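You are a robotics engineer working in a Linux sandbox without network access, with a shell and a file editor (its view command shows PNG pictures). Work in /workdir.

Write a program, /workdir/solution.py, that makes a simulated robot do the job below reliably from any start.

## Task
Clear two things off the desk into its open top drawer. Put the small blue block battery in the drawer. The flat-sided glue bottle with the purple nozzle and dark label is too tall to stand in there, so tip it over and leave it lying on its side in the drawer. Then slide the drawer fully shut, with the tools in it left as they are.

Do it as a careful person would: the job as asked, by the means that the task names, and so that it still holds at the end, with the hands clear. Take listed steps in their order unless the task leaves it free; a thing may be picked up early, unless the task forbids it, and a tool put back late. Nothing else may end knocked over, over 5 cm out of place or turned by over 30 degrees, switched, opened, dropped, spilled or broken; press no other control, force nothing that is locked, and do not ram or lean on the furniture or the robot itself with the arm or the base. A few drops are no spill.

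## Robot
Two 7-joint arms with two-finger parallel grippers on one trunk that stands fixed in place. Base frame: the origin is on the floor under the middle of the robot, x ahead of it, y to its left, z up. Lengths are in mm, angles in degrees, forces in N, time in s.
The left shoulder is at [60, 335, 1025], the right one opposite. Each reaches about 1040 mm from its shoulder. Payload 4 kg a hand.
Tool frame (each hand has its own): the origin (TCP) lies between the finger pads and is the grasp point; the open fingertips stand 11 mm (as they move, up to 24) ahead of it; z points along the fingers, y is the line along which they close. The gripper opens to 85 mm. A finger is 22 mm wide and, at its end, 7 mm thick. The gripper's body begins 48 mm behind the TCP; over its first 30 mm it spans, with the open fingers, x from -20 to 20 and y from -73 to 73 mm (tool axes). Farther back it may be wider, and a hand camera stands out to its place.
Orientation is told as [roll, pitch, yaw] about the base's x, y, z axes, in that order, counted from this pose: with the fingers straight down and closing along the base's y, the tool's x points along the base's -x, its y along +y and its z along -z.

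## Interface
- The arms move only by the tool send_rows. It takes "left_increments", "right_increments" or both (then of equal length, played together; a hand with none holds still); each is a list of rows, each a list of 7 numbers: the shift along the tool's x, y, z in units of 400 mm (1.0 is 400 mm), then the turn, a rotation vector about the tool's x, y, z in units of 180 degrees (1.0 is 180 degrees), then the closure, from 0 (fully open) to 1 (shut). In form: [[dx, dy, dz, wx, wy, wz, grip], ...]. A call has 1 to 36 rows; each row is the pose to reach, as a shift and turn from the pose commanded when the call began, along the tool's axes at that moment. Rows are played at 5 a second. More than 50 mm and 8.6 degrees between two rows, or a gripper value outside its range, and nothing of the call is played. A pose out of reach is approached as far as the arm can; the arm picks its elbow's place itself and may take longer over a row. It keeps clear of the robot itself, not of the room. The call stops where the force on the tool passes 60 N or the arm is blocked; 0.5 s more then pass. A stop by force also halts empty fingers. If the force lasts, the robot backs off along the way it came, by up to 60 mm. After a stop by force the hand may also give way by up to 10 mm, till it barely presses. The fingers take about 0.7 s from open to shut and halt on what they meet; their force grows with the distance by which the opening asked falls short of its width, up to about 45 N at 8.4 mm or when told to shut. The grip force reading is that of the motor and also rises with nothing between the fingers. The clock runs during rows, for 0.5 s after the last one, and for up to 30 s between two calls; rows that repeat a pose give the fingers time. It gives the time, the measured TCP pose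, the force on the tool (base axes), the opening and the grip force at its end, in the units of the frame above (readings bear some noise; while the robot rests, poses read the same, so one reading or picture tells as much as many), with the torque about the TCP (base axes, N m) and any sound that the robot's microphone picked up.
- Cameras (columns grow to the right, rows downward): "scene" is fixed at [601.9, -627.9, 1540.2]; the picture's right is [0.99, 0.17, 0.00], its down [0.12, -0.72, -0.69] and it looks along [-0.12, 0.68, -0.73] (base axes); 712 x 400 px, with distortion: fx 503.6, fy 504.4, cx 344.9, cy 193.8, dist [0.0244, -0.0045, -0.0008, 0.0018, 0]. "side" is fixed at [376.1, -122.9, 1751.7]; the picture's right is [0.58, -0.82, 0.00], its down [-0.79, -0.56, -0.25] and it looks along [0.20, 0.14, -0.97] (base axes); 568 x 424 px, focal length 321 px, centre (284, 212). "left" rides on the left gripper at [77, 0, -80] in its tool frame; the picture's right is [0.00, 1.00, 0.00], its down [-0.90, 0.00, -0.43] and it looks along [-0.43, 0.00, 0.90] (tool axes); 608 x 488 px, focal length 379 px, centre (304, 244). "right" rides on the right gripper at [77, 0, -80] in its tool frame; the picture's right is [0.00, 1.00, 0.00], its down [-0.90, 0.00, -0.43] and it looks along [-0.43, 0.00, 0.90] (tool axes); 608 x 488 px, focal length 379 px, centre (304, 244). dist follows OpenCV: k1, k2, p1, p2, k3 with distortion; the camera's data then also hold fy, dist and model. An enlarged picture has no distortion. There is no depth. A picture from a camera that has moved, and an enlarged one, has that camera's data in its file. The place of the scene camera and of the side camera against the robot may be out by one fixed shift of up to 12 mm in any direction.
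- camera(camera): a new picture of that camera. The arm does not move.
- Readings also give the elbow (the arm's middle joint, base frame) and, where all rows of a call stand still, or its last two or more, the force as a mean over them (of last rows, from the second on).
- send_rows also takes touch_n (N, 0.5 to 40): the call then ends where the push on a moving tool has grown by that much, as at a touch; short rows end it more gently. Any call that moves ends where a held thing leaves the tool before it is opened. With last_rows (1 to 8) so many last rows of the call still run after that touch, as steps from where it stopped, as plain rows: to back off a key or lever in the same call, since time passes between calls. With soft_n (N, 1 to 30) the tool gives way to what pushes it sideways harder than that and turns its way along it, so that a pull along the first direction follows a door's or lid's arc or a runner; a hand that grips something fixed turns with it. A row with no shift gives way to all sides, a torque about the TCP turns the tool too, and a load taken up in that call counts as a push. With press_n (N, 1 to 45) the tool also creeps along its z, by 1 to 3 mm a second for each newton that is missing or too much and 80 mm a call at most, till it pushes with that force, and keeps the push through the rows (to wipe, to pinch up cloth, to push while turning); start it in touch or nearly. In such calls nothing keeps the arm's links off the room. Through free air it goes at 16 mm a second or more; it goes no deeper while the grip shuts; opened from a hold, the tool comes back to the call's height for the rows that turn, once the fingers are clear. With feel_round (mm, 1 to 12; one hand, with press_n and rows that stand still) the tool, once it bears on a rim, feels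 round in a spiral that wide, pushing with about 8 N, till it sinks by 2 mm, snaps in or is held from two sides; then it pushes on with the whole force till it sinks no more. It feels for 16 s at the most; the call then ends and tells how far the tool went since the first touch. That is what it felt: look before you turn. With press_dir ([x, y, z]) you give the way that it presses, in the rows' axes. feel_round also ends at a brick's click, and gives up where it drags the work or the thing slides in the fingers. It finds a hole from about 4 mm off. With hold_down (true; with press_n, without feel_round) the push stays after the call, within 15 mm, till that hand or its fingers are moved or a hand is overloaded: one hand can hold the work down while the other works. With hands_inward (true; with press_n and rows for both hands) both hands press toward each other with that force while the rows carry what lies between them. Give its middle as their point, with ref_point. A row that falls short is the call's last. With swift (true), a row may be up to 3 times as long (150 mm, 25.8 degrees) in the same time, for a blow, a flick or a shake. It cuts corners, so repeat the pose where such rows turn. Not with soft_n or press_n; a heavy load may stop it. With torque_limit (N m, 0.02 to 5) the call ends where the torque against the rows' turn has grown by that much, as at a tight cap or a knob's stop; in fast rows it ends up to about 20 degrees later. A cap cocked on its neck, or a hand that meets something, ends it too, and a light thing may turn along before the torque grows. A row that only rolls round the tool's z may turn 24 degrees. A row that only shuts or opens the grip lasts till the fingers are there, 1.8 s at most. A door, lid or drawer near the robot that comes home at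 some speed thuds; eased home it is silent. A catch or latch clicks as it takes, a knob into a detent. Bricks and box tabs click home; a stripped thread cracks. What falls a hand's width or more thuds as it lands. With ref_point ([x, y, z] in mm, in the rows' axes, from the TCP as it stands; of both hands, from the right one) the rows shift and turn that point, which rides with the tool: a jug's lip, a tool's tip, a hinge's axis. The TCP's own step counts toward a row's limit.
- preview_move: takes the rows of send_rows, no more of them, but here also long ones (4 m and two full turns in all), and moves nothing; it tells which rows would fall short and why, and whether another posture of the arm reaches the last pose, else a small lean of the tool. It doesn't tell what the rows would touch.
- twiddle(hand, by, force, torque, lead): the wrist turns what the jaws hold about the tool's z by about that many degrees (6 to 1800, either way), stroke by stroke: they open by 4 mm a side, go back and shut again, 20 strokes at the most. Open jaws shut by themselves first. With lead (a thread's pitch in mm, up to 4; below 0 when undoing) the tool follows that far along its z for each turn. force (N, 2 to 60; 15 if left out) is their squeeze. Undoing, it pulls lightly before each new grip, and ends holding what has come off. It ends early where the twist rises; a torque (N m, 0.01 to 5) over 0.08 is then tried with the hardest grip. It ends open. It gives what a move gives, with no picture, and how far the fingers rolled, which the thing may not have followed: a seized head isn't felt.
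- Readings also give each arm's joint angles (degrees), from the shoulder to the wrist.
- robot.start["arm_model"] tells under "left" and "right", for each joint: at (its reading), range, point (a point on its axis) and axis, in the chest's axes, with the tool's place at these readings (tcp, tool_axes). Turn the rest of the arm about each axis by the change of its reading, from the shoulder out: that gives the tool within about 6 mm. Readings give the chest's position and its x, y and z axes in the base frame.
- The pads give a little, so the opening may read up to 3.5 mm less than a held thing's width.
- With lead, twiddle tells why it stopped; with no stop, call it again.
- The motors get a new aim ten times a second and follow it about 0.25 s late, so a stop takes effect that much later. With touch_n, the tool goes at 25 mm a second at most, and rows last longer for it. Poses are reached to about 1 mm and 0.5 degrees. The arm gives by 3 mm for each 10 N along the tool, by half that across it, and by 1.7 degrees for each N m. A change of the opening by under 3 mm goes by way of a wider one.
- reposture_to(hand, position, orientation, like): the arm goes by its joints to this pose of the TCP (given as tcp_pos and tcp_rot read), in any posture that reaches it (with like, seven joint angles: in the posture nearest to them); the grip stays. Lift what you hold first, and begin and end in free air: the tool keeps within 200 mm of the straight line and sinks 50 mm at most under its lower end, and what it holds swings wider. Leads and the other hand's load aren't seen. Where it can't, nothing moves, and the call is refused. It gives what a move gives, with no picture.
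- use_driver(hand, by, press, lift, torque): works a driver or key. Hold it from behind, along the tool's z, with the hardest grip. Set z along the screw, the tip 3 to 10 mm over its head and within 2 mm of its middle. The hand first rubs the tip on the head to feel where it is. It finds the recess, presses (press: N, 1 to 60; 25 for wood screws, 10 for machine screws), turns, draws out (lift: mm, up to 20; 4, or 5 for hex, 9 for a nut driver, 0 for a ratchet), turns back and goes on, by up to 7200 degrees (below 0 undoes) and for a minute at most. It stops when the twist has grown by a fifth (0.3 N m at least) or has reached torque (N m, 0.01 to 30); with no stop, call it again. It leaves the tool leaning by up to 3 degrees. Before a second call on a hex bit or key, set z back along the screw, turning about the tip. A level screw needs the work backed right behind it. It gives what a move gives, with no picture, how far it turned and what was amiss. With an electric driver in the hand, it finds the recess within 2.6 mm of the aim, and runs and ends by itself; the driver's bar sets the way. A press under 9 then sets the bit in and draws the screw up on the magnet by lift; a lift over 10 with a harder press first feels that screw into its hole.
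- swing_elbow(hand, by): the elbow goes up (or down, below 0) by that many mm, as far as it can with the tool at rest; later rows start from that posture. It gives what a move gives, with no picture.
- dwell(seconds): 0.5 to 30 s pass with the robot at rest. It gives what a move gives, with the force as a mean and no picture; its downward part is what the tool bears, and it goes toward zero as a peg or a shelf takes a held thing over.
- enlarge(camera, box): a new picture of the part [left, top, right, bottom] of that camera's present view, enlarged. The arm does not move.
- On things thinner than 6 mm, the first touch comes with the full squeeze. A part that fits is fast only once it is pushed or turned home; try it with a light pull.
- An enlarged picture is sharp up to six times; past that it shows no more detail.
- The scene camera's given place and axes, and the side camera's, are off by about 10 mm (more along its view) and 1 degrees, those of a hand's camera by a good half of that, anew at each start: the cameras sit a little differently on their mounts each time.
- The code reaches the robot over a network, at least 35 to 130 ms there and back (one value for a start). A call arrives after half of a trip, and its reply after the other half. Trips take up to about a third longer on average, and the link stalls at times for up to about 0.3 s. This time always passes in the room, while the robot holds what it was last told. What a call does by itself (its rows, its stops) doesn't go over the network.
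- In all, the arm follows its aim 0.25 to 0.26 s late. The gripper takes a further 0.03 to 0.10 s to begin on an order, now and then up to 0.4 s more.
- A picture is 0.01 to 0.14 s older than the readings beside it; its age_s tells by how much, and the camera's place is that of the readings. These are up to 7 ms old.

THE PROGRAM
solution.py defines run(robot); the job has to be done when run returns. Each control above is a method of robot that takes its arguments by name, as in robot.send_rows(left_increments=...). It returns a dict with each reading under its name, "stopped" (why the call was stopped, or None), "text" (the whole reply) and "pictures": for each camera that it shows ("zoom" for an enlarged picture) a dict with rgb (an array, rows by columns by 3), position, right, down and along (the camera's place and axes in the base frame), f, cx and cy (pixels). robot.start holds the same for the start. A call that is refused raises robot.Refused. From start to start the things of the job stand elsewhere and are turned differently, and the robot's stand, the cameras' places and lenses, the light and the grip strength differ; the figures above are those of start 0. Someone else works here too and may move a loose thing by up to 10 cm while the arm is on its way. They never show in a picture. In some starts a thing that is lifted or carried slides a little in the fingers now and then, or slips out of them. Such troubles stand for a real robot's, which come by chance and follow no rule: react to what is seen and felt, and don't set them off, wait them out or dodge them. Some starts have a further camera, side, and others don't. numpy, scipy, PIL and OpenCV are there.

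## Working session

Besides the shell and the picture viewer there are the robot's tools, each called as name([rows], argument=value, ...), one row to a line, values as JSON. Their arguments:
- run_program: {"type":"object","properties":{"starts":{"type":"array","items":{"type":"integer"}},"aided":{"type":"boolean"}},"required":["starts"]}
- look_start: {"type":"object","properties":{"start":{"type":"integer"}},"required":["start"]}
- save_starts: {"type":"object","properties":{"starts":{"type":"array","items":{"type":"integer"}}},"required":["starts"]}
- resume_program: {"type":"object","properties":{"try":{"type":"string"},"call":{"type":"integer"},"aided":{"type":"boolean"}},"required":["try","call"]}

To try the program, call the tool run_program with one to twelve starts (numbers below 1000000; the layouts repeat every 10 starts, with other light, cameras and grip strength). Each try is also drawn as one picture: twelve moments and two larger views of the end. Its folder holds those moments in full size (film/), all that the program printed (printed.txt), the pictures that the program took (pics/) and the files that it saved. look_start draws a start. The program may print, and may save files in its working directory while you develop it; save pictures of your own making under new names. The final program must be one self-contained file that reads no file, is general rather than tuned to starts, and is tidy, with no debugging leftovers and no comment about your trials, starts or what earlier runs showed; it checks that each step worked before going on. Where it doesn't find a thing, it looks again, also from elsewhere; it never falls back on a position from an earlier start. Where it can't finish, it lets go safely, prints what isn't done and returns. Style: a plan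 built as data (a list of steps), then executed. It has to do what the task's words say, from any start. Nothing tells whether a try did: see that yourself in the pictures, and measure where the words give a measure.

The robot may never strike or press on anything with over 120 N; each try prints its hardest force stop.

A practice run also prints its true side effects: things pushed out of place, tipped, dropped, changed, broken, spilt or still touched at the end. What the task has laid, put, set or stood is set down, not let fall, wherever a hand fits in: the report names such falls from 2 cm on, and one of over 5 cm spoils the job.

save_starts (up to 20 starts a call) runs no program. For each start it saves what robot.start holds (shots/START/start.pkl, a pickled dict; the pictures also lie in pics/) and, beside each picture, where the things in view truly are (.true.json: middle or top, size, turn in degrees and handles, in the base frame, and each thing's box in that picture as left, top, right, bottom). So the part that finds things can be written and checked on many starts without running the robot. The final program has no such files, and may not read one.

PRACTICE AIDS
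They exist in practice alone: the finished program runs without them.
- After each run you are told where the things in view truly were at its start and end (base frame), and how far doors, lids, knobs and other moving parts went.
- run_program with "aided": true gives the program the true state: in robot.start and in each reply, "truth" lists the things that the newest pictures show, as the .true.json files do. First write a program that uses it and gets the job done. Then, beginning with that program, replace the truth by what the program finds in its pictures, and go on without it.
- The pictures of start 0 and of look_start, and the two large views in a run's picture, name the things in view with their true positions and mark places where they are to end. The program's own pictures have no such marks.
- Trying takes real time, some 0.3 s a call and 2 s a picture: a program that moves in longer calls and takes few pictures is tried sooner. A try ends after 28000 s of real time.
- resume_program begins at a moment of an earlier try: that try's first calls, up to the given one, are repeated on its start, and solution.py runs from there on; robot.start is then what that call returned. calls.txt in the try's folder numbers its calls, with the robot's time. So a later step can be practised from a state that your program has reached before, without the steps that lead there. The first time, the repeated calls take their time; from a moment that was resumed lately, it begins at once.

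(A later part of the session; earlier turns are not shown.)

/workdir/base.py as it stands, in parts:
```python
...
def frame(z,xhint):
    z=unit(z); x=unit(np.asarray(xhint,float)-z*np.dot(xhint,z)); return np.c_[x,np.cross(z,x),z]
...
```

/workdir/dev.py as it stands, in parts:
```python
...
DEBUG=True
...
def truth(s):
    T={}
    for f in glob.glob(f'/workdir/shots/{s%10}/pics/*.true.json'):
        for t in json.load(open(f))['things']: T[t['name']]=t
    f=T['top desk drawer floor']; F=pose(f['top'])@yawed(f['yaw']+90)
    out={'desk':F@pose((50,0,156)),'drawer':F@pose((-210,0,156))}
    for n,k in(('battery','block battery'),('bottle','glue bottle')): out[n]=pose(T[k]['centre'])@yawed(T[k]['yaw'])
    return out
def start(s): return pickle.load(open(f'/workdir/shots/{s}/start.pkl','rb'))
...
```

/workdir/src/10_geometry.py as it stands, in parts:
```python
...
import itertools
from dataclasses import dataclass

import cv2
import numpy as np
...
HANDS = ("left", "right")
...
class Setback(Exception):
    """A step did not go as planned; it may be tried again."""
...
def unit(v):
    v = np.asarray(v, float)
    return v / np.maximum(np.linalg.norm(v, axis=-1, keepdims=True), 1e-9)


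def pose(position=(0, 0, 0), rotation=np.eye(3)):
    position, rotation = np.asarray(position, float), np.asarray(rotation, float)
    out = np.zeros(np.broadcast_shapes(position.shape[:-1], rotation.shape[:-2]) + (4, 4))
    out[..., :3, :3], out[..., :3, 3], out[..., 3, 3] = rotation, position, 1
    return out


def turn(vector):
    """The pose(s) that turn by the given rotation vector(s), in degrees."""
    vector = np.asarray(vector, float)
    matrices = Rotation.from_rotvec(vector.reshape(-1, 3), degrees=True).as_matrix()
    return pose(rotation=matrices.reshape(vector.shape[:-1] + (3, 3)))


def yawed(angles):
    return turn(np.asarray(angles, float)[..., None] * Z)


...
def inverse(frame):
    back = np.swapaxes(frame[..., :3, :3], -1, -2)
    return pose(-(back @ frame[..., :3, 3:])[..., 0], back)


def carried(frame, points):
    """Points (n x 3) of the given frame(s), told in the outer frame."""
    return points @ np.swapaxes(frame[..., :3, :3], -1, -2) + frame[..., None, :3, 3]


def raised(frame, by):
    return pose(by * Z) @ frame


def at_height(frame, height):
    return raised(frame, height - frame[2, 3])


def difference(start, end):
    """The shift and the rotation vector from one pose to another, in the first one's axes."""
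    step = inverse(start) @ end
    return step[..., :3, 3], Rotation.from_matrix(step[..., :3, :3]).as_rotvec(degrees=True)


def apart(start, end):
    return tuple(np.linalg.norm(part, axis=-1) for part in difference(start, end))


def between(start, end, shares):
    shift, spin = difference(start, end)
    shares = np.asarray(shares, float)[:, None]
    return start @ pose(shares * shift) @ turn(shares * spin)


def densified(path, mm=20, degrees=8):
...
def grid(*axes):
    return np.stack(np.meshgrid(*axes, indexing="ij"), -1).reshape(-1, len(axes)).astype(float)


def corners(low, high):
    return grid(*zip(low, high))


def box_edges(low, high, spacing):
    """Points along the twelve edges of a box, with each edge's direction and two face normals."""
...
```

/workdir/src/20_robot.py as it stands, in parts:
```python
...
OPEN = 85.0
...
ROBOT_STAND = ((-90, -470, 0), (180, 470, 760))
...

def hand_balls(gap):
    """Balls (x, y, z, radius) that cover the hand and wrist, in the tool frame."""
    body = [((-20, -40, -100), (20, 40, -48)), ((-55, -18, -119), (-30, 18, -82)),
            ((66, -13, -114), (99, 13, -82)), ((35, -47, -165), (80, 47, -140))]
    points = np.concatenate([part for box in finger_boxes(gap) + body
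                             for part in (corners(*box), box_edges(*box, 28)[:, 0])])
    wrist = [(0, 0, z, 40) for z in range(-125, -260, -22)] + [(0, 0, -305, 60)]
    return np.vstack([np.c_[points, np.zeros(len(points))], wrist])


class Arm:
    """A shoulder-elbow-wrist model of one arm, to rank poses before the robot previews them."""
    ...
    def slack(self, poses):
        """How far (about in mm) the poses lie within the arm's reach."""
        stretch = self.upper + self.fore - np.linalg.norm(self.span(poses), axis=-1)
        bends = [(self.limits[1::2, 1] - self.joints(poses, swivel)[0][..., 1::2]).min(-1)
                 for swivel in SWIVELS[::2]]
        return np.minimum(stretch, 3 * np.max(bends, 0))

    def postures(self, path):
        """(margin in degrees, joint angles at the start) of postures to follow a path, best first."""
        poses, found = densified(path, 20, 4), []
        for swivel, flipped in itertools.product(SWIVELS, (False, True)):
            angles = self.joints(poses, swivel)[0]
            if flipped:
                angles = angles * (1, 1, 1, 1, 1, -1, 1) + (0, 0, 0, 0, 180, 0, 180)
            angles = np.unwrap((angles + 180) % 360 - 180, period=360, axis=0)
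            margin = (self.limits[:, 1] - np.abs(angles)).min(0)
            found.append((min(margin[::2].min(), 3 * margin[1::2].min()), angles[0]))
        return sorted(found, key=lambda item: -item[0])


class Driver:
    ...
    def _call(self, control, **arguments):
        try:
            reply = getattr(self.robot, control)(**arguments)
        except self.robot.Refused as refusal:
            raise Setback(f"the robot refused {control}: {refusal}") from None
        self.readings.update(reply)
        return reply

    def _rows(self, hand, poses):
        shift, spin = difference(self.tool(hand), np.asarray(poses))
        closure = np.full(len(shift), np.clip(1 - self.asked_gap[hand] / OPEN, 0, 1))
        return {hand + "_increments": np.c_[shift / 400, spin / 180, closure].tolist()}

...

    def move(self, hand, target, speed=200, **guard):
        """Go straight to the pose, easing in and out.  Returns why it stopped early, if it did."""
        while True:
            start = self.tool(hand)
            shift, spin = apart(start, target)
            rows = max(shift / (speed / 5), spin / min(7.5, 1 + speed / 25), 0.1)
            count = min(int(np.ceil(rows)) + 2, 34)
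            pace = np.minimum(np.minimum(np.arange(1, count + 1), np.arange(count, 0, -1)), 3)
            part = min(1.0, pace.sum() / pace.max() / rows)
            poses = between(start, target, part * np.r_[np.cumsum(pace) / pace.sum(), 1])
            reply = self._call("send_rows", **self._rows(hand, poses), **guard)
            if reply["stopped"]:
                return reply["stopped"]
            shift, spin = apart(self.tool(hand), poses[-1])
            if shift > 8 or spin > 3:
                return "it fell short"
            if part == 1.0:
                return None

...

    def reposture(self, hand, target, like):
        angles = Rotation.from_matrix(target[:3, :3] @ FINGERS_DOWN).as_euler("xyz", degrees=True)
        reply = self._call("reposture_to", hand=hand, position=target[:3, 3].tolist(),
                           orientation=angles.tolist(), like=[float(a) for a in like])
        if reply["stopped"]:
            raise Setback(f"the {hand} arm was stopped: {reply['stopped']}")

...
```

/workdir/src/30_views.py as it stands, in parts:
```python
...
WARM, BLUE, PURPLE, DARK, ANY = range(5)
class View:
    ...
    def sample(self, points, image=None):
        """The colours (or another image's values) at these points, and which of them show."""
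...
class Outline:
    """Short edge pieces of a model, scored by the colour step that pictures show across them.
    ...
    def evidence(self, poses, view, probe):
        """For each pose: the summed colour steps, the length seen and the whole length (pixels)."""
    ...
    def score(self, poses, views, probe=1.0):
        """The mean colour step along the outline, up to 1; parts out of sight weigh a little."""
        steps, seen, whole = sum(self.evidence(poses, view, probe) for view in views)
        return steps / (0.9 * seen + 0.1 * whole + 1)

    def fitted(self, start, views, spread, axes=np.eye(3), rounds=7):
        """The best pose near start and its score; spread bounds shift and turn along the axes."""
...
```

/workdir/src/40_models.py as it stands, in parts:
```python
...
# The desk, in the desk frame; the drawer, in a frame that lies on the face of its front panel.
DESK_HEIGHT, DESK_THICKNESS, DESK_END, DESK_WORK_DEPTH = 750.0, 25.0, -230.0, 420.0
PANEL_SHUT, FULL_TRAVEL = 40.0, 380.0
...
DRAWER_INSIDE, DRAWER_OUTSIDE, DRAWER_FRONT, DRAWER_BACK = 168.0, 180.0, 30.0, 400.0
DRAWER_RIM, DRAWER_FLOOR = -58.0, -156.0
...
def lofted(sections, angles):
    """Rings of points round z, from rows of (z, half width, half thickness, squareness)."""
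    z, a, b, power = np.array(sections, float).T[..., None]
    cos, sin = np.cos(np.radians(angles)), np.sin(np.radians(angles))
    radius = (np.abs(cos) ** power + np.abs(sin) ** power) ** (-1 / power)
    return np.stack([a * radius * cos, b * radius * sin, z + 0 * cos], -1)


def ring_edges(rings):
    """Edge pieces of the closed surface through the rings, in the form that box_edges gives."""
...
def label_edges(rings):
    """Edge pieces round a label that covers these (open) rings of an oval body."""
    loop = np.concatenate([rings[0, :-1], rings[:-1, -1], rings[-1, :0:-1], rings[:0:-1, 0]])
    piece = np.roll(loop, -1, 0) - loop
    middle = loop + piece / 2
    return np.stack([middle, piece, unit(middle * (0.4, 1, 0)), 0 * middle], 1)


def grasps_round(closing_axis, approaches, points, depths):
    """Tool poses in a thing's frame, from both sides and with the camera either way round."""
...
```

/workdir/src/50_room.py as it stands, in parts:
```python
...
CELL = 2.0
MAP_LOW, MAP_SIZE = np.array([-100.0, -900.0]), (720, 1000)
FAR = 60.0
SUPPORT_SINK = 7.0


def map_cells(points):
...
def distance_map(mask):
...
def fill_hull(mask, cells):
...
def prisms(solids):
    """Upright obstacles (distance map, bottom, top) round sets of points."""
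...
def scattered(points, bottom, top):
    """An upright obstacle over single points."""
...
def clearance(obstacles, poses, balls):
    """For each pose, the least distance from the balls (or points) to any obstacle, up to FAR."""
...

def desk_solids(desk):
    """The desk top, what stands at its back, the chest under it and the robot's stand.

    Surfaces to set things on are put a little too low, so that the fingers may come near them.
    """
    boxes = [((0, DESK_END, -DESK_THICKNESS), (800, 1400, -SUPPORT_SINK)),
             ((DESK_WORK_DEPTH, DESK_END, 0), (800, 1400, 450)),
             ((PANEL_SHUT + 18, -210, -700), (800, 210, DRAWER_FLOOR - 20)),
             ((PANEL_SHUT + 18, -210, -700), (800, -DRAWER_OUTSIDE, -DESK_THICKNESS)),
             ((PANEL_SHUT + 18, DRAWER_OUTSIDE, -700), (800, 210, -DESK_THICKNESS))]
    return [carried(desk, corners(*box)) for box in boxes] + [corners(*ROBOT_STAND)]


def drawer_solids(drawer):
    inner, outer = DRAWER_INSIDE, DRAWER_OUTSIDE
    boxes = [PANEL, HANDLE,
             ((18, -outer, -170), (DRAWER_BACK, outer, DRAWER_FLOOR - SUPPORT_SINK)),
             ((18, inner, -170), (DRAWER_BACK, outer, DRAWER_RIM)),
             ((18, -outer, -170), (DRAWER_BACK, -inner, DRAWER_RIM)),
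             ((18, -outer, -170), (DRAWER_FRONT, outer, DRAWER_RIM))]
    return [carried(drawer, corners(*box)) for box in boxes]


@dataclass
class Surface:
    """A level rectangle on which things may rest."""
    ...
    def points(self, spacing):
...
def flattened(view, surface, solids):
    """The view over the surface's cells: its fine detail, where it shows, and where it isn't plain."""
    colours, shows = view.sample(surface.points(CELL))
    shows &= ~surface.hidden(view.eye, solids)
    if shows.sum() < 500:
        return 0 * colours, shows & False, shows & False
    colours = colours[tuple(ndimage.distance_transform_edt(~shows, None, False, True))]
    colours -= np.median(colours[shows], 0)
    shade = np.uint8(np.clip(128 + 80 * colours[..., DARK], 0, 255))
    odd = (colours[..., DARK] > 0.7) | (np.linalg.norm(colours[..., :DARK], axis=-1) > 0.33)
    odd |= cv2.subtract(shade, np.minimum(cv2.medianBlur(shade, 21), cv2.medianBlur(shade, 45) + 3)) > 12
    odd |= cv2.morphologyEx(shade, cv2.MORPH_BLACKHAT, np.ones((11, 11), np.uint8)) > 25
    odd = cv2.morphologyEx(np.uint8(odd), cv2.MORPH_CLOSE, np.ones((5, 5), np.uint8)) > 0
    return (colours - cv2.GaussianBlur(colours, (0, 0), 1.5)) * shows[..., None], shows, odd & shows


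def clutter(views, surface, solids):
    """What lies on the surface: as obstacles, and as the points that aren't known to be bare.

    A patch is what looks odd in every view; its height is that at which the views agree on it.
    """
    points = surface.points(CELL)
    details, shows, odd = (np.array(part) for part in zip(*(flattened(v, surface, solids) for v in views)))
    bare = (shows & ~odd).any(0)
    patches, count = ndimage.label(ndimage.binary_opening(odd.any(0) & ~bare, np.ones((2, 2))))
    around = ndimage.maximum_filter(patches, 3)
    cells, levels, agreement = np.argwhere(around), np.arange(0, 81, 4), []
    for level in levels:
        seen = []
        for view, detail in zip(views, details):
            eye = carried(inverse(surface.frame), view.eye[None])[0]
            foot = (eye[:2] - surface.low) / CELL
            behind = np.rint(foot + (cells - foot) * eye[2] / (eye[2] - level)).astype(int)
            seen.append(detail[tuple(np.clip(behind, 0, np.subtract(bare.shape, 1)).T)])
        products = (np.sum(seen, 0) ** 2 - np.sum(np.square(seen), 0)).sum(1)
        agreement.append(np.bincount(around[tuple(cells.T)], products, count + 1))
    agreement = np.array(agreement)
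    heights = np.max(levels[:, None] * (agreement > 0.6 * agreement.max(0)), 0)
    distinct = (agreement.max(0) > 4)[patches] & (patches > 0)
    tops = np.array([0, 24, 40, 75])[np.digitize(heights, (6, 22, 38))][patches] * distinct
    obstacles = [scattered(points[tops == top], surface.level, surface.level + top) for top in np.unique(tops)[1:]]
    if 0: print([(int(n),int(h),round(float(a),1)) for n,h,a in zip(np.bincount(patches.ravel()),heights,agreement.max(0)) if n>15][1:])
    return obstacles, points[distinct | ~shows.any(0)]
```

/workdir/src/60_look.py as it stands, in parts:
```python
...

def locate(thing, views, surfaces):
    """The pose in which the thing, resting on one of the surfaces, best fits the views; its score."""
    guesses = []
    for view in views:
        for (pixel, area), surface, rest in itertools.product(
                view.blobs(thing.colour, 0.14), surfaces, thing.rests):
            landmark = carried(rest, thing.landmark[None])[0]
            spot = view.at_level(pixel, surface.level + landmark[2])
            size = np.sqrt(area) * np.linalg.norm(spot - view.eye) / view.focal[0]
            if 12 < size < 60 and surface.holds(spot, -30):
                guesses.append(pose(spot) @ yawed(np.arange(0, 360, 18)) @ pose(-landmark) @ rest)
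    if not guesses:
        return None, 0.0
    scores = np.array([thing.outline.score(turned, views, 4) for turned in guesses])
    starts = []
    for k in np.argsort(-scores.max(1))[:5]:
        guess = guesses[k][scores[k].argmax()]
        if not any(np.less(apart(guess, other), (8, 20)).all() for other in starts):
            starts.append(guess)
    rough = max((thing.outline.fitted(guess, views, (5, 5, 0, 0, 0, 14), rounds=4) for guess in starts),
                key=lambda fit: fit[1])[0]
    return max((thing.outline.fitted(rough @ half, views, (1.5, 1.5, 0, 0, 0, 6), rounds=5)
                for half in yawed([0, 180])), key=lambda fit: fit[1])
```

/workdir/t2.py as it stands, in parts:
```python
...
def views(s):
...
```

View /workdir/viz/s3.png

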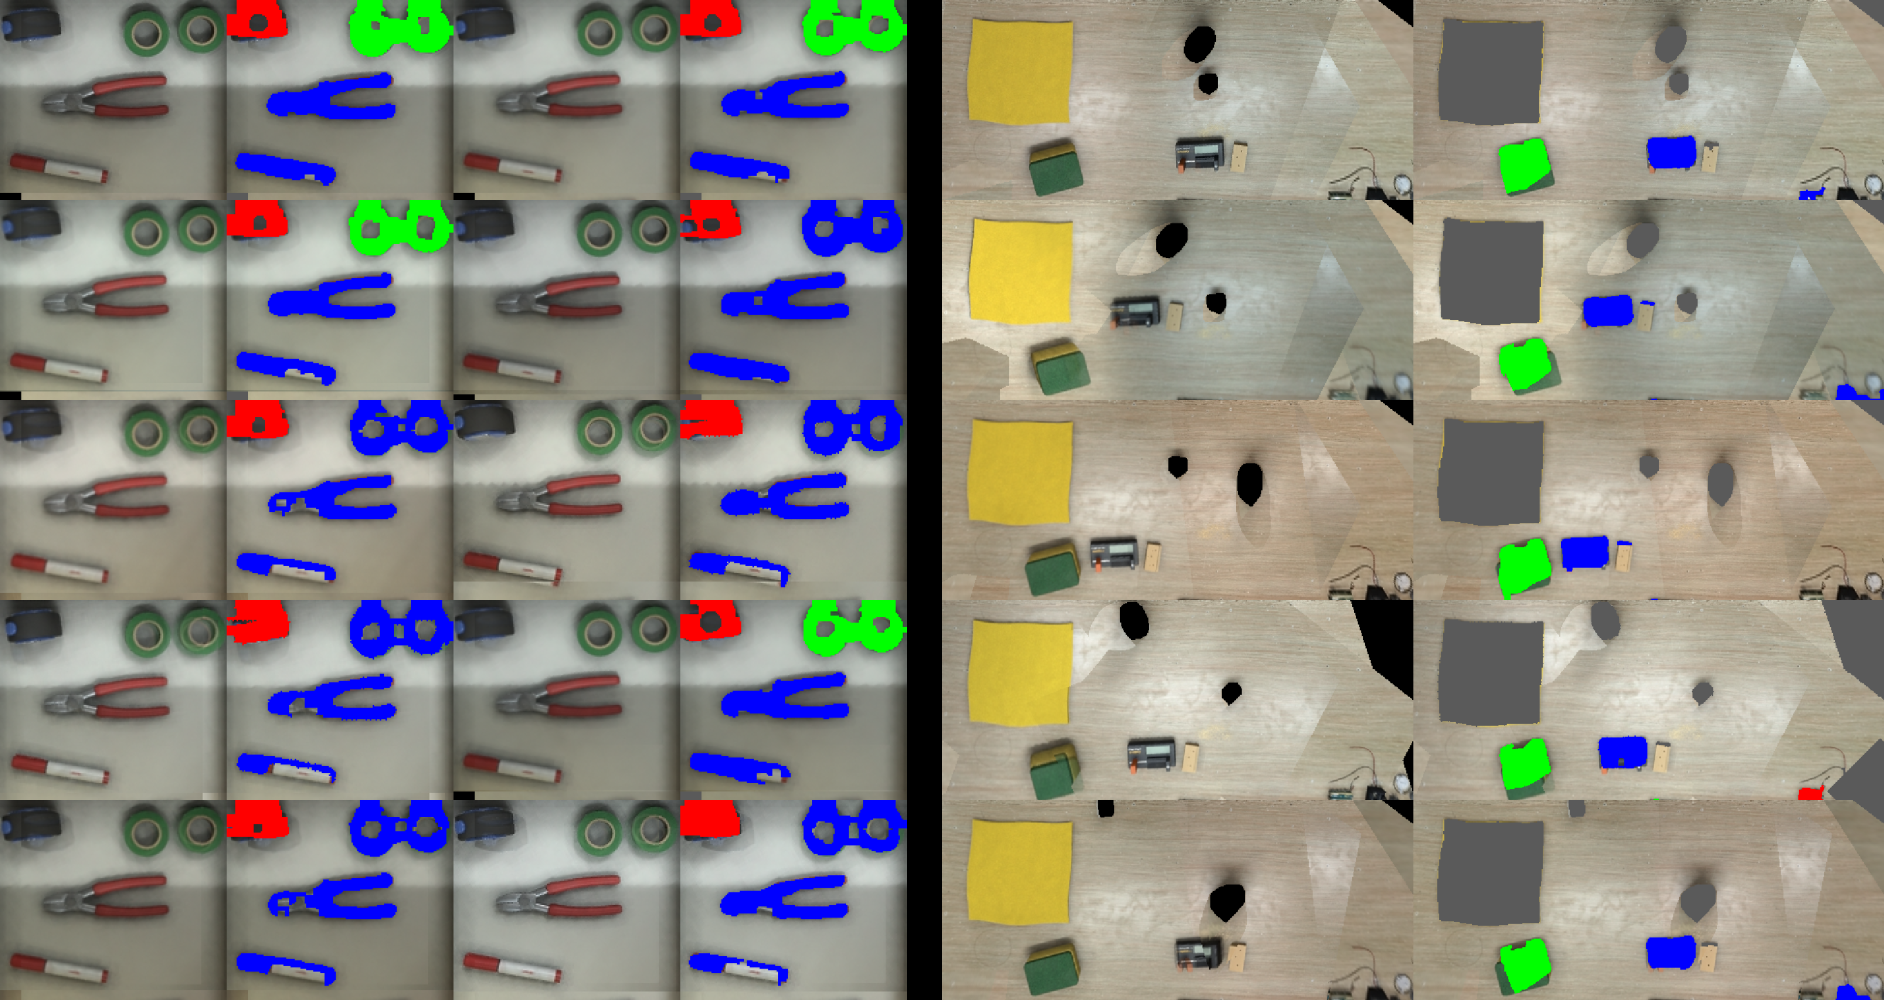

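```bash
cd /workdir && python - <<'E'
p='src/50_room.py'; s=open(p).read()
s=s.replace("SUPPORT_SINK = 7.0\n","").replace("1400, -SUPPORT_SINK)","1400, 0)").replace("DRAWER_FLOOR - SUPPORT_SINK","DRAWER_FLOOR")
s=s.replace('''    """The desk top, what stands at its back, the chest under it and the robot's stand.

    Surfaces to set things on are put a little too low, so that the fingers may come near them.
    """''','''    """The desk top, what stands at its back, the chest under it and the robot's stand."""''')
s=s.replace('''    odd |= cv2.morphologyEx(shade, cv2.MORPH_BLACKHAT, np.ones((11, 11), np.uint8)) > 25
''','''    for thin, contrast in ((cv2.MORPH_BLACKHAT, 25), (cv2.MORPH_TOPHAT, 14)):
        odd |= cv2.morphologyEx(shade, thin, np.ones((11, 11), np.uint8)) > contrast
''')
s='\n'.join(l for l in s.split('\n') if 'if 0: print' not in l)
s=s.replace('''def desk_solids(desk):''','''def lowest(poses, balls):
    """For each pose, the height of the lowest of the balls (or points)."""
    radii = balls[:, 3] if balls.shape[1] == 4 else 0
    return (poses[..., 2, :3] @ balls[:, :3].T - radii).min(-1) + poses[..., 2, 3]


def desk_solids(desk):''')
s+='''

class Room:
    """What is known of the furniture, of what lies on it and of the two things."""

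    def __init__(self, things):
        self.things = things
        self.desk = self.drawer = None
        self.desk_clutter = self.drawer_clutter = [], np.zeros((0, 3))

    @property
    def opening(self):
        return PANEL_SHUT - (inverse(self.desk) @ self.drawer)[0, 3]

    def drawer_at(self, openings):
        return self.desk @ pose((PANEL_SHUT - np.asarray(openings, float))[..., None] * X)

    @property
    def desk_top(self):
        return Surface(self.desk, (6, DESK_END + 6), (DESK_WORK_DEPTH, DESK_WORK_WIDTH))

    @property
    def drawer_floor(self):
        """As much of it as lies in the open."""
        return Surface(raised(self.drawer, DRAWER_FLOOR), (DRAWER_FRONT + 6, 6 - DRAWER_INSIDE),
                       (max(self.opening - PANEL_SHUT, 60), DRAWER_INSIDE - 6))

    def surface_under(self, frame):
        return self.desk_top if frame[2, 3] > self.desk[2, 3] else self.drawer_floor

    def thing_solids(self, without=None):
        return [carried(thing.pose, thing.surface) for thing in self.things
                if thing is not without and thing.pose is not None]

    def obstacles(self, without=None):
        if self.desk is None:
            return prisms([corners(*ROBOT_STAND)])
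        return (prisms(desk_solids(self.desk) + drawer_solids(self.drawer) + self.thing_solids(without))
                + self.desk_clutter[0] + self.drawer_clutter[0])
'''
open(p,'w').write(s)

p='src/40_models.py'; s=open(p).read()
s=s.replace("DESK_HEIGHT, DESK_THICKNESS, DESK_END, DESK_WORK_DEPTH = 750.0, 25.0, -230.0, 420.0","DESK_HEIGHT, DESK_THICKNESS, DESK_END = 750.0, 25.0, -230.0\nDESK_WORK_DEPTH, DESK_WORK_WIDTH = 420.0, 760.0")
s=s[:s.index('@dataclass\nclass Thing')]+'''@dataclass(eq=False)
class Thing:
    """A loose thing; its z runs from foot to top."""
    name: str
    outline: Outline
    surface: np.ndarray      # points on its surface
    colour: int              # the channel in which it stands out ...
    core: np.ndarray         # ... at these points
    rests: tuple             # poses in which it rests on the plane z = 0
    stowed: tuple            # those of them to give it in the drawer
    grasps: np.ndarray       # tool poses in its frame, and for each of them ...
    widths: np.ndarray       # ... what lies between the pads
    drawbacks: np.ndarray    # ... and how much speaks against it
    squeeze: float           # by how much less than its width the fingers are asked to open
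    pose: np.ndarray = None


def pitched(way, angles):
    """The level direction, tipped downward by each of the angles."""
    angles = np.radians(angles)[:, None]
    return np.cos(angles) * way - np.sin(angles) * Z


def block_battery():
    half = np.array([13, 8.75, 22.5])
    rests = pose(22.5 * Z), pose(8.75 * Z) @ turn(90 * X), pose(13 * Z) @ turn(90 * Y)
    thin, thick = (grasps_round(closing, pitched(way, range(-90, 91, 15)), [(0, 0, 0)], (11, 15, 19))
                   for closing, way in ((Y, X), (X, Y)))
    grasps, widths = np.concatenate([thin, thick]), np.repeat([17.5, 26.0], len(thin))
    drawbacks = 0.7 * (np.linalg.norm(grasps[:, :3, 3], axis=1) - 11) + 0.1 * (widths - 17.5)
    return Thing("battery", Outline((box_edges(0.4 - half, half - 0.4, 4), BLUE)),
                 box_edges(-half, half, 9)[:, 0], BLUE, grid((-9, 0, 9), (-6, 0, 6), (-18, 0, 18)),
                 rests, rests, grasps, widths, drawbacks, 9.0)


def glue_bottle():
    def oval(heights):
        return [(z, 33, 21, 2.7) for z in heights]

    body = lofted([(-60, 30.5, 18.5, 2.7), *oval(np.linspace(-56, 35, 10)), (42, 30.8, 20.2, 2.6),
                   (50, 26, 17.3, 2.4), (60, 19.3, 15, 2.2), (69, 13.5, 13, 2)], range(0, 360, 12))
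    cap = lofted([(z, 14.5, 14.5, 2) for z in (72, 77, 83, 88.5)], range(0, 360, 18))
    nozzle = lofted([(91 + 6 * k, 7 - 0.9 * k, 7 - 0.9 * k, 2) for k in range(5)], range(0, 360, 36))
    front = lofted(oval(np.linspace(-45, 28, 10)), np.linspace(207.5, 332.5, 11))
    back = lofted(oval(np.linspace(-42, 17, 8)), np.linspace(36.5, 143.5, 9))
    outline = Outline((ring_edges(body), ANY), (ring_edges(cap), PURPLE), (ring_edges(nozzle), PURPLE),
                      (label_edges(front), DARK), (label_edges(back), DARK))
    surface = np.vstack([*body[[0, 1, 3, 5, 7, 9, 10, 12, 13], ::2], *cap[::3, ::2], *nozzle[2::2, ::2]])
    upright, flat = pose(60 * Z), pose(21 * Z) @ turn(-90 * X)
    wide = grasps_round(X, pitched(Y, [0, 8, 15, 22, 30]), [(0, 0, -2), (0, 0, 10)], (4,))
    narrow = grasps_round(Y, pitched(X, [15, 30]), [(0, 0, 15)], (12,))
    grasps, widths = np.concatenate([wide, narrow]), np.repeat([66.0, 42.0], [len(wide), len(narrow)])
    drawbacks = 0.1 * np.abs(grasps[:, 2, 3]) + 1.0 * (grasps[:, 2, 0] > 0)
    return Thing("glue bottle", outline, surface, PURPLE, grid((-7, 0, 7), (-7, 0, 7), (77, 85, 93)),
                 (upright, flat, flat @ yawed(180)), (flat, flat @ yawed(180)), grasps, widths, drawbacks, 7.0)
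'''
open(p,'w').write(s)

p='src/20_robot.py'; s=open(p).read()
old=s[s.index("    def move(self, hand, target"):s.index("    def reposture(")]
s=s.replace(old,'''    def move(self, hand, path, speed=220, **guard):
        """Go along the path, easing in and out.  Returns why it stopped early, if it did."""
        poses = densified([self.tool(hand), *path], speed / 100, min(0.3, 0.05 + speed / 500))
        shift, spin = apart(poses[:-1], poses[1:])
        rows = np.cumsum(np.maximum(shift / (speed / 5), spin / min(7.5, 1 + speed / 25)))
        calls = int(max(rows[-1] / 32, spin.sum() / 170)) + 1
        count = int(rows[-1] / calls) + 3
        pace = np.minimum(np.minimum(np.arange(1, count + 1), np.arange(count, 0, -1)), 3)
        for call in range(calls):
            marks = rows[-1] * (call + np.r_[np.cumsum(pace) / pace.sum(), 1]) / calls
            aims = poses[1 + np.minimum(np.searchsorted(rows, marks), len(rows) - 1)]
            stopped = self._call("send_rows", **self._rows(hand, aims), **guard)["stopped"]
            if stopped or np.greater(apart(self.tool(hand), aims[-1]), (8, 3)).any():
                return stopped or "it fell short"
        return None

    def follow(self, hand, path, speed=220, **guard):
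        stopped = self.move(hand, path, speed, **guard)
        if stopped:
            raise Setback(f"the {hand} hand was stopped on its way: {stopped}")

''')
s=s.replace('''def hand_balls(gap):''','''@lru_cache
def hand_balls(gap):''')
s=s.replace('''    def postures(self, path):''','''    def drawn_in(self, frame, spare=40):
        """The pose, moved level toward the shoulder if the arm would be too far stretched there."""
        span = self.span(frame)
        level = np.sqrt(max((self.upper + self.fore - spare) ** 2 - span[2] ** 2, 0))
        return pose(-max(np.hypot(*span[:2]) - level, 0) * unit(span * (1, 1, 0))) @ frame

    def postures(self, path):''')
open(p,'w').write(s)
p='src/10_geometry.py'; s=open(p).read()
s=s.replace("from dataclasses import dataclass\n","from dataclasses import dataclass\nfrom functools import lru_cache\n")
s=s.replace('''def at_height(''','''def backed(tool, by):
    """The tool pose, drawn back along its fingers."""
    return tool @ pose(-by * Z)


def at_height(''')
s=s.replace('''    step = inverse(start) @ end
    return step[..., :3, 3], Rotation.from_matrix(step[..., :3, :3]).as_rotvec(degrees=True)''','''    step = inverse(start) @ end
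    spin = Rotation.from_matrix(step[..., :3, :3].reshape(-1, 3, 3)).as_rotvec(degrees=True)
    return step[..., :3, 3], spin.reshape(step.shape[:-2] + (3,))''')
open(p,'w').write(s)

p='src/60_look.py'; s=open(p).read()
s=s.replace("landmark = carried(rest, thing.landmark[None])[0]","landmark = carried(rest, thing.core).mean(0)")
s=s.replace('''def locate(thing, views, surfaces):
    """The pose in which the thing, resting on one of the surfaces, best fits the views; its score."""''','''def certainty(thing, frame, views):
    """How well the views bear out the thing at this pose, by its outline and its colour."""
    steps, seen, whole = sum(thing.outline.evidence(frame[None], view, 1.5) for view in views)[:, 0]
    samples = [view.sample(carried(frame, thing.core)) for view in views]
    coloured = np.concatenate([colours[shows, thing.colour] > 0.12 for colours, shows in samples])
    fill = coloured.sum() / max(len(coloured), 1)
    return steps / max(seen, whole * min(0.6, 1.5 / len(views)), 1) * min(1, fill / 0.55)


def locate(thing, views, surfaces):
    """The pose in which the thing, resting on one of the surfaces, best fits the views; its certainty."""''')
old=s[s.index("    rough = max((thing"):]
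s=s.replace(old,'''    starts = [thing.outline.fitted(guess, views, (5, 5, 0, 0, 0, 14), rounds=4)[0] for guess in starts]
    rough = max(starts, key=lambda guess: certainty(thing, guess, views))
    found, _ = max((thing.outline.fitted(rough @ half, views, (1.5, 1.5, 0, 0, 0, 6), rounds=5)
                    for half in yawed([0, 180])), key=lambda fit: fit[1])
    return found, certainty(thing, found, views)
''')
open(p,'w').write(s)
E
cat > src/70_plan.py <<'E'


# ---------------------------------------------------------------------------------- planning

LEAST_ROOM, LEAST_SLACK = 4.0, 6.0
APPROACH = 110.0
SPARE_TO_TAKE, SPARE_TO_LEAVE = 24.0, 12.0


def opened(width, spare):
    return min(OPEN, width + spare)


def cost_of(margin, least):
    """Grows as a margin shrinks, and is infinite under the least that will do."""
    return np.where(margin >= least, 100 / np.maximum(margin, least), np.inf)


def room_over(level, obstacles, poses, balls):
    """The clearance from whatever stands higher than a surface at this level."""
    return clearance([obstacle for obstacle in obstacles if obstacle[2] > level + 1], poses, balls)


def stance_costs(arms, obstacles, level, frames, grasps, widths, spare, most=9000):
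    """For each hand, grasp and pose of a thing: the cost of the hand standing there."""
    tools = frames[None] @ grasps[:, None]
    costs = np.full((len(HANDS),) + tools.shape[:2], np.inf)
    for width in np.unique(widths):
        balls = hand_balls(opened(width, spare))
        which = tuple(np.nonzero((widths == width)[:, None] & (tools[..., 2, 2] < 0.01)))
        which = tuple(np.random.default_rng(0).permutation(np.transpose(which))[:3 * most].T)
        height = np.minimum(lowest(tools[which], balls), lowest(tools[which], hand_balls(width))) - level
        reach = np.array([cost_of(arms[hand].slack(tools[which]), LEAST_SLACK) for hand in HANDS])
        keep = np.flatnonzero((height > 2.5) & np.isfinite(reach).any(0))[:most]
        which = which[0][keep], which[1][keep]
        room = room_over(level, obstacles, tools[which], balls)
        costs[:, which[0], which[1]] = reach[:, keep] + cost_of(room, LEAST_ROOM) + 15 / height[keep]
    return costs


def free_spots(thing, rests, surface, taken, spacing, yaw_step, least, most):
    """Poses in which the thing may rest on the surface clear of what is taken, and their costs."""
    blocked = np.ones(MAP_SIZE, np.uint8)
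    outline = carried(surface.frame, grid(*zip(np.subtract(surface.low, 6), np.add(surface.high, 6)), [0]))
    blocked -= fill_hull(np.zeros(MAP_SIZE, np.uint8), (outline[:, :2] - MAP_LOW) / CELL)
    blocked.flat[map_cells(taken)] = 1
    distance = distance_map(blocked)
    spots = surface.points(spacing).reshape(-1, 3)
    spots = spots[distance.take(map_cells(spots)) > least + 8]
    frames, rooms = [], []
    for rest, yaw in itertools.product(rests, range(0, 360, yaw_step)):
        turned = pose(rotation=surface.frame[:3, :3]) @ yawed(yaw) @ rest
        room = distance.take(map_cells(spots[:, None] + carried(turned, thing.surface))).min(1, initial=FAR)
        best = np.argsort(-room, kind="stable")[:min(most, np.count_nonzero(room >= least))]
        frames.append(pose(spots[best]) @ turned)
        rooms.append(room[best])
    return np.concatenate(frames), cost_of(np.concatenate(rooms), least)


def filled(solid, margin):
    """Map points that cover the solid's footprint and a margin round it."""
    mask = fill_hull(np.zeros(MAP_SIZE, np.uint8), (solid[:, :2] - MAP_LOW) / CELL)
    cells = np.argwhere(distance_map(mask) <= margin)
    return np.c_[cells * CELL + MAP_LOW, np.zeros(len(cells))]


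@dataclass
class Transfer:
    """One way of taking a thing and setting it down."""
    hand: str
    grasp: np.ndarray
    width: float
    goal: np.ndarray
    route: list              # tool poses from where it is lifted to right over its goal


class Planner:
    """Chooses hand, grasp, resting place and route for one thing, in the room as it is now."""

    def __init__(self, room, arms, thing):
        self.room, self.arms, self.thing = room, arms, thing
        self.obstacles = room.obstacles(without=thing)

    def drawer_spots(self, thing=None):
        """Places in the drawer that leave room for the things which are to follow."""
        room, thing = self.room, thing or self.thing
        floor = room.drawer_floor
        taken = [room.drawer_clutter[1]] + [filled(solid, 0) for solid in room.thing_solids(thing)]
        for later in room.things[room.things.index(thing) + 1:]:
            frames, costs = self.drawer_spots(later)
            taken += [filled(carried(frames[k], later.surface), 20) for k in np.argsort(costs)[:100:10]]
        if thing is room.things[-1]:
            return free_spots(thing, thing.stowed, floor, np.vstack(taken), 4, 6, LEAST_ROOM, 40)
        return free_spots(thing, thing.stowed, floor, np.vstack(taken), 10, 30, 2 * LEAST_ROOM, 60)

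    def desk_spots(self):
        room = self.room
        front = Surface(room.desk, (25, DESK_END + 30), (260, 560))
        taken = [room.desk_clutter[1]] + [filled(solid, 20) for solid in room.thing_solids(self.thing)]
        frames, costs = free_spots(self.thing, self.thing.rests, front, np.vstack(taken), 25, 20, 12, 200)
        return frames, costs

    def stances(self, frames, grasps, widths, spare):
        level = self.room.surface_under(frames[0]).level if len(frames) else 0
        return stance_costs(self.arms, self.obstacles, level, frames, grasps, widths, spare)

    def route(self, hand, start, grasp, width, goal):
        """A low way over the desk and the drawer from the tool pose to right over the goal."""
        desk, arm, end = self.room.desk, self.arms[hand], goal @ grasp
        balls = np.vstack([hand_balls(width), np.c_[carried(inverse(grasp), self.thing.surface),
                                                    np.zeros(len(self.thing.surface))]])
        ends = carried(inverse(desk), np.array([(start @ inverse(grasp))[:3, 3], goal[:3, 3]]))[:, :2]
        crossing = np.ptp(np.sign(ends[:, 0])) > 0
        gates = [(50, 100), (15, 120), (-10, 140)] if crossing else [ends.mean(0)]
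        for lift, gate, turned in itertools.product((20, 45, 90, 200), gates, (0.5, 0.8, 0.2, 0.0, 1.0)):
            places = np.linspace(ends[0], gate, 6)[:-1], np.linspace(gate, ends[1], 6)
            shares = np.r_[np.linspace(0, turned, 6)[:-1], np.linspace(turned, 1, 6)]
            frames = between(start @ inverse(grasp), goal, shares)
            frames[:, :3, 3] = carried(desk, np.c_[np.vstack(places), 0 * shares])
            tools = frames @ grasp
            level = desk[2, 3] if ends[:, 0].max() > 0 else desk[2, 3] + DRAWER_RIM
            tools[:, 2, 3] += level + lift - lowest(tools, balls)
            way = densified(list(tools), 15, 8)
            if arm.slack(way).min() > LEAST_SLACK and clearance(self.obstacles, way, balls).min() > 12:
                return list(tools)
        return None

    def is_free(self, hand, frame, grasp, width, spare, top):
        """Whether the open hand can come and go at the thing, and the thing pass straight up to top."""
        tool, level = frame @ grasp, self.room.surface_under(frame).level
        coming, rising = densified([tool, backed(tool, APPROACH)]), densified([tool, top])
        return (self.arms[hand].slack(np.concatenate([coming, rising])).min() > LEAST_SLACK
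                and room_over(level, self.obstacles, coming, hand_balls(opened(width, spare))).min() >= LEAST_ROOM
                and room_over(level, self.obstacles, rising, hand_balls(width)).min() >= LEAST_ROOM)

    def _transfers(self, costs, start, grasps, widths, goals, in_hand=False):
        """The transfers that prove free all along, cheapest first."""
        costs = costs + apart(start, goals)[1] / 60
        tried = set()
        for index in np.argsort(costs, axis=None)[:np.isfinite(costs).sum()]:
            side, k, spot = np.unravel_index(index, costs.shape)
            hand, grasp, width, goal = HANDS[side], grasps[k], widths[k], goals[spot]
            kind = side, k, *np.round(2 * goal[:3, :3].ravel()), *np.round(goal[:2, 3] / 40)
            if kind in tried:
                continue
            tried.add(kind)
            if len(tried) > 40:
                return
            route = self.route(hand, start @ grasp, grasp, width, goal)
            if (route and self.is_free(hand, goal, grasp, width, SPARE_TO_LEAVE, route[-1])
                    and (in_hand or self.is_free(hand, start, grasp, width, SPARE_TO_TAKE, route[0]))):
                if DEBUG: print('   plan',hand,'cost %.1f'%costs.flat[index],'tried',len(tried),'w',width,'grasp',np.round(grasp[:3,3]),np.round(grasp[:3,2],2),'cam',np.round(grasp[2,0],1),'goal',np.round((inverse(self.room.drawer)@goal)[:3,3]),np.round((inverse(self.room.drawer)@goal)[:3,2],2),'tilt %.0f->%.0f'%tuple(np.degrees(np.arccos(-(f@grasp)[2,2])) for f in (start,goal)),'room %.1f %.1f'%tuple(room_over(self.room.surface_under(f).level,self.obstacles,(f@grasp)[None],hand_balls(opened(width,sp)))[0] for f,sp in((start,24),(goal,12))),'slack %.0f %.0f'%tuple(self.arms[hand].slack(f@grasp) for f in (start,goal)),'turn %.0f'%apart(start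,goal)[1])
                yield Transfer(hand, grasp, width, goal, route)

    def transfers(self):
        """Ways to take the thing to the drawer, and then ways to set it where it is easier to take."""
        thing = self.thing
        taking = self.stances(thing.pose[None], thing.grasps, thing.widths, SPARE_TO_TAKE)
        taking += thing.drawbacks[:, None]
        usable = np.isfinite(taking).any((0, 2))
        grasps, widths, taking = thing.grasps[usable], thing.widths[usable], taking[:, usable]
        goals, goal_costs = self.drawer_spots()
        leaving = self.stances(goals, grasps, widths, SPARE_TO_LEAVE) + goal_costs
        yield from self._transfers(taking + leaving, thing.pose, grasps, widths, goals)

        onward = self.stances(goals, thing.grasps, thing.widths, SPARE_TO_LEAVE) + goal_costs
        onward = onward.min(2, initial=np.inf) + thing.drawbacks
        best = np.argsort(onward.min(0))[:12]
        spots, spot_costs = self.desk_spots()
        again = self.stances(spots, thing.grasps[best], thing.widths[best], SPARE_TO_TAKE)
        spot_costs = spot_costs + (again + onward[:, best, None]).min((0, 1))
        spots, spot_costs = spots[np.isfinite(spot_costs)], spot_costs[np.isfinite(spot_costs)]
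        leaving = self.stances(spots, grasps, widths, SPARE_TO_LEAVE) + spot_costs
        yield from self._transfers(taking + leaving, thing.pose, grasps, widths, spots)

    def deliveries(self, hand, tool, grasp, width, spots):
        """Ways to set down what the hand already holds, on one of the spots."""
        goals, goal_costs = spots
        costs = self.stances(goals, grasp[None], np.array([width]), SPARE_TO_LEAVE) + goal_costs
        costs[1 - HANDS.index(hand)] = np.inf
        return self._transfers(costs, tool @ inverse(grasp), grasp[None], [width], goals, True)
E
cat > t8.py <<'E'
from t2 import *
def room_for(s,pull=372):
    V=[v for v in views(s) if v.hand and v.tag!='start']; T=truth(s)
    B=block_battery(); G=glue_bottle(); R=Room([B,G]); R.desk=T['desk']; R.drawer=T['drawer']
    G.pose=T['bottle']@pose((0,0,60-87.5)); B.pose=T['battery']@pose((0,0,22.5-24))
    R.desk_clutter=clutter(V,R.desk_top,R.thing_solids())
    S=R.drawer_floor; S.high=(312,162)
    obs,taken=clutter([v for v in V if v.tag=='drawer'],S,desk_solids(R.desk)[:1]+drawer_solids(R.drawer))
    new=R.drawer_at(pull); M=new@inverse(R.drawer); R.drawer=new
    pencil=carried(new,np.c_[np.linspace(323,338,90),np.linspace(96,-76,90),np.zeros(90)]); pencil=np.vstack([pencil+new[:3,0]*d for d in(-4,0,4)])
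    o2=[]
    for d,b,t in obs:
        c=np.argwhere(d==0)*CELL+MAP_LOW; o2.append(scattered(carried(M,np.c_[c,0*c[:,0]]),b,t))
    R.drawer_clutter=o2+[scattered(pencil,594,618)],np.vstack([carried(M,taken),pencil])
    st=start(s); return R,{h:Arm(h,st) for h in HANDS},B,G
if __name__=='__main__':
  for s in map(int,sys.argv[1:]):
    R,arms,B,G=room_for(s)
    for th in (B,G):
      for leg in range(3):
        t0=time.time(); p=next(Planner(R,arms,th).transfers(),None)
        if p is None: print(s,th.name,'NONE'); break
        full=[backed(th.pose@p.grasp,110),th.pose@p.grasp,*p.route,p.goal@p.grasp]
        print(s,th.name,'t %.1f'%(time.time()-t0),'margins',[int(m) for m,_ in arms[p.hand].postures(full)],'lift %.0f'%(p.route[0][2,3]-full[1][2,3]))
        th.pose=p.goal
        if p.goal[2,3]<750: break
E
python t8.py 1 2 3 4 5 6 7 8 9 10
```

```text
1 battery NONE
   plan right cost 31.0 tried 1 w 66.0 grasp [ 0.  4. -1.] [-0.  -1.  -0.3] cam 1.0 goal [ 256.   82. -135.] [-0.2 -1.   0. ] tilt 75->15 room 41.0 10.0 slack 107 144 turn 163
1 glue bottle t 4.9 margins [43, 12, -30, -136, -167, -210] lift 20
2 battery NONE
   plan left cost 37.0 tried 1 w 42.0 grasp [-10.   0.  21.] [ 0.9  0.  -0.5] cam -0.9 goal [432. 125.  60.] [0. 0. 1.] tilt 60->60 room 36.7 60.0 slack 153 175 turn 63
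2 glue bottle t 6.2 margins [56, 16, 2, -30, -48, -63] lift 90
   plan right cost 28.2 tried 1 w 66.0 grasp [ 0. -4. -1.] [ 0.   1.  -0.3] cam 1.0 goal [ 256.   78. -135.] [-0.3 -0.9  0. ] tilt 75->15 room 60.0 10.0 slack 166 151 turn 164
2 glue bottle t 5.0 margins [45, 14, -30, -134, -165, -210] lift 20
   plan left cost 27.2 tried 9 w 26.0 grasp [  0. -10.  16.] [ 0.   0.5 -0.9] cam 0.5 goal [ 176. -132. -134.] [0. 0. 1.] tilt 30->30 room 29.3 17.9 slack 44 88 turn 92
3 battery t 12.9 margins [117, 103, 92, -37, -62, -87] lift 200
   plan right cost 29.2 tried 1 w 66.0 grasp [ 0.  4. -1.] [-0.  -1.  -0.3] cam 1.0 goal [ 256.   78. -135.] [-0.3 -0.9  0. ] tilt 75->15 room 60.0 10.0 slack 154 152 turn 162
3 glue bottle t 4.5 margins [45, 14, -30, -134, -165, -210] lift 20
   plan left cost 23.0 tried 1 w 17.5 grasp [ 6. -0. 10.] [-0.5  0.  -0.9] cam 0.5 goal [ 106.  -32. -134.] [0. 0. 1.] tilt 30->30 room 47.2 15.5 slack 33 123 turn 139
4 battery t 4.8 margins [100, 77, 55, -77, -102, -124] lift 20
   plan left cost 34.1 tried 4 w 66.0 grasp [ 0.  4. -1.] [-0.  -1.  -0.3] cam 1.0 goal [ 256.   78. -135.] [-0.3 -0.9  0. ] tilt 75->15 room 60.0 8.8 slack 150 29 turn 160
4 glue bottle t 4.5 margins [16, 15, 7, -56, -62, -69] lift 20
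   plan left cost 18.5 tried 1 w 26.0 grasp [ 0. -3. 11.] [ 0.   0.3 -1. ] cam -0.3 goal [ 116.  -42. -134.] [0. 0. 1.] tilt 15->15 room 59.5 24.6 slack 69 96 turn 145
5 battery t 5.3 margins [31, 5, -23, -87, -103, -121] lift 20
   plan left cost 37.1 tried 1 w 42.0 grasp [-10.   0.  21.] [ 0.9  0.  -0.5] cam -0.9 goal [482. 150.  60.] [0. 0. 1.] tilt 60->60 room 60.0 60.0 slack 135 172 turn 36
5 glue bottle t 6.0 margins [58, 13, 1, -3, -4, -34] lift 20
   plan right cost 29.8 tried 1 w 66.0 grasp [ 0. -4. -1.] [ 0.   1.  -0.3] cam 1.0 goal [ 256.   82. -135.] [-0.3 -0.9  0. ] tilt 75->15 room 60.0 10.0 slack 165 175 turn 164
5 glue bottle t 4.8 margins [50, 18, -38, -129, -161, -218] lift 20
   plan left cost 19.4 tried 1 w 17.5 grasp [-6.  0. 10.] [ 0.5  0.  -0.9] cam -0.5 goal [ 106.  -32. -134.] [0. 0. 1.] tilt 30->30 room 60.0 15.7 slack 115 55 turn 38
6 battery t 8.2 margins [39, 28, 15, 0, -7, -33] lift 200
   plan left cost 42.5 tried 5 w 66.0 grasp [ 0. -4. 10.] [0. 1. 0.] cam 1.0 goal [ 248.   98. -135.] [-0.1 -1.   0. ] tilt 90->0 room 60.0 5.6 slack 116 30 turn 90
6 glue bottle t 5.5 margins [-3, -5, -10, -32, -135, -173] lift 20
   plan left cost 15.9 tried 1 w 26.0 grasp [ 0. -0. 11.] [ 0.  0. -1.] cam -0.0 goal [ 116.  -52. -134.] [0. 0. 1.] tilt 0->0 room 60.0 19.1 slack 126 128 turn 9
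7 battery t 7.8 margins [80, 36, 31, 18, 17, -5] lift 200
   plan left cost 26.1 tried 1 w 66.0 grasp [ 0.  4. -1.] [-0.  -1.  -0.3] cam 1.0 goal [ 252.   94. -135.] [-0.1 -1.   0. ] tilt 75->15 room 60.0 13.2 slack 70 140 turn 94
7 glue bottle t 5.3 margins [-15, -16, -27, -62, -156, -195] lift 20
   plan left cost 21.1 tried 1 w 17.5 grasp [ 3. -0. 11.] [-0.3  0.  -1. ] cam -0.3 goal [ 116.  -52. -134.] [0. 0. 1.] tilt 15->15 room 20.0 23.5 slack 127 87 turn 128
8 battery t 7.0 margins [31, 5, 2, -2, -94, -108] lift 20
   plan right cost 31.4 tried 1 w 66.0 grasp [ 0. -4. -1.] [ 0.   1.  -0.3] cam 1.0 goal [ 256.   78. -135.] [-0.3 -0.9  0. ] tilt 75->15 room 60.0 10.0 slack 46 132 turn 177
8 glue bottle t 4.9 margins [45, 15, -26, -134, -164, -206] lift 20
   plan right cost 15.7 tried 1 w 17.5 grasp [-0.  0. 11.] [ 0.  0. -1.] cam -0.0 goal [ 116.  -42. -134.] [0. 0. 1.] tilt nan->nan room 60.0 24.8 slack 69 85 turn 23
9 battery t 7.3 margins [79, 79, 79, 16, 9, -16] lift 20
   plan right cost 25.7 tried 1 w 66.0 grasp [ 0. -4. -1.] [ 0.   1.  -0.3] cam 1.0 goal [ 252.   94. -135.] [-0.1 -1.   0. ] tilt 75->15 room 58.7 12.8 slack 69 173 turn 140
9 glue bottle t 5.6 margins [44, 13, 12, 9, 4, -39] lift 20
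   plan left cost 17.3 tried 1 w 17.5 grasp [-0.  0. 11.] [ 0.  0. -1.] cam -0.0 goal [ 116.  -32. -134.] [0. 0. 1.] tilt 0->nan room 59.6 21.6 slack 68 51 turn 24
10 battery t 7.4 margins [91, 80, 71, 42, 19, -5] lift 20
   plan left cost 31.0 tried 1 w 42.0 grasp [10. -0. 21.] [-0.9  0.  -0.5] cam -0.9 goal [457. 225.  60.] [0. 0. 1.] tilt 60->60 room 60.0 60.0 slack 174 182 turn 22
10 glue bottle t 7.2 margins [67, 28, 14, 12, 3, -11] lift 20
   plan right cost 24.1 tried 1 w 66.0 grasp [ 0.  4. -1.] [-0.  -1.  -0.3] cam 1.0 goal [ 252.   94. -135.] [-0.1 -1.   0. ] tilt 75->15 room 60.0 14.0 slack 137 154 turn 156
10 glue bottle t 5.6 margins [41, 10, -31, -138, -169, -211] lift 20all:1016: RuntimeWarning: invalid value encountered in arccos
```

```bash
cd /workdir && cat > t9.py <<'E'
from t8 import *
for s in (1,2):
    R,arms,B,G=room_for(s)
    print(B.pose[:3,3],G.pose[:3,3],np.degrees(np.arctan2(B.pose[1,0],B.pose[0,0])),np.degrees(np.arctan2(G.pose[1,0],G.pose[0,0])))
    P=Planner(R,arms,B); tools=B.pose@B.grasps
    sol=carried(G.pose,G.surface)
    obs2=prisms([sol[sol[:,2]<862],sol[sol[:,2]>858]])+R.desk_clutter[0]
    for k in np.flatnonzero((tools[:,2,2]<0.01)&np.isclose(np.linalg.norm(B.grasps[:,:3,3],axis=1),11)):
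        w=B.widths[k]; sl=[arms[h].slack(tools[k]) for h in HANDS]
        if max(sl)<-20: continue
        r=[room_over(750,o,tools[k][None],hand_balls(w+sp))[0] for o,sp in((P.obstacles,24),(obs2,24),(obs2,14))]
        lo=lowest(tools[k],hand_balls(w))-750
        if lo>0 and max(r)>0: print(w,np.round(tools[k,:3,2],2),'cam',np.round(tools[k,:3,0],1),np.round(sl),np.round(r),round(lo))
E
python t9.py
```

```text
[864.  205.  772.5] [784.  188.  809.5] -78.0 144.0
[896.  196.  772.5] [875.  284.  809.5] -12.0 23.000000000000004
```

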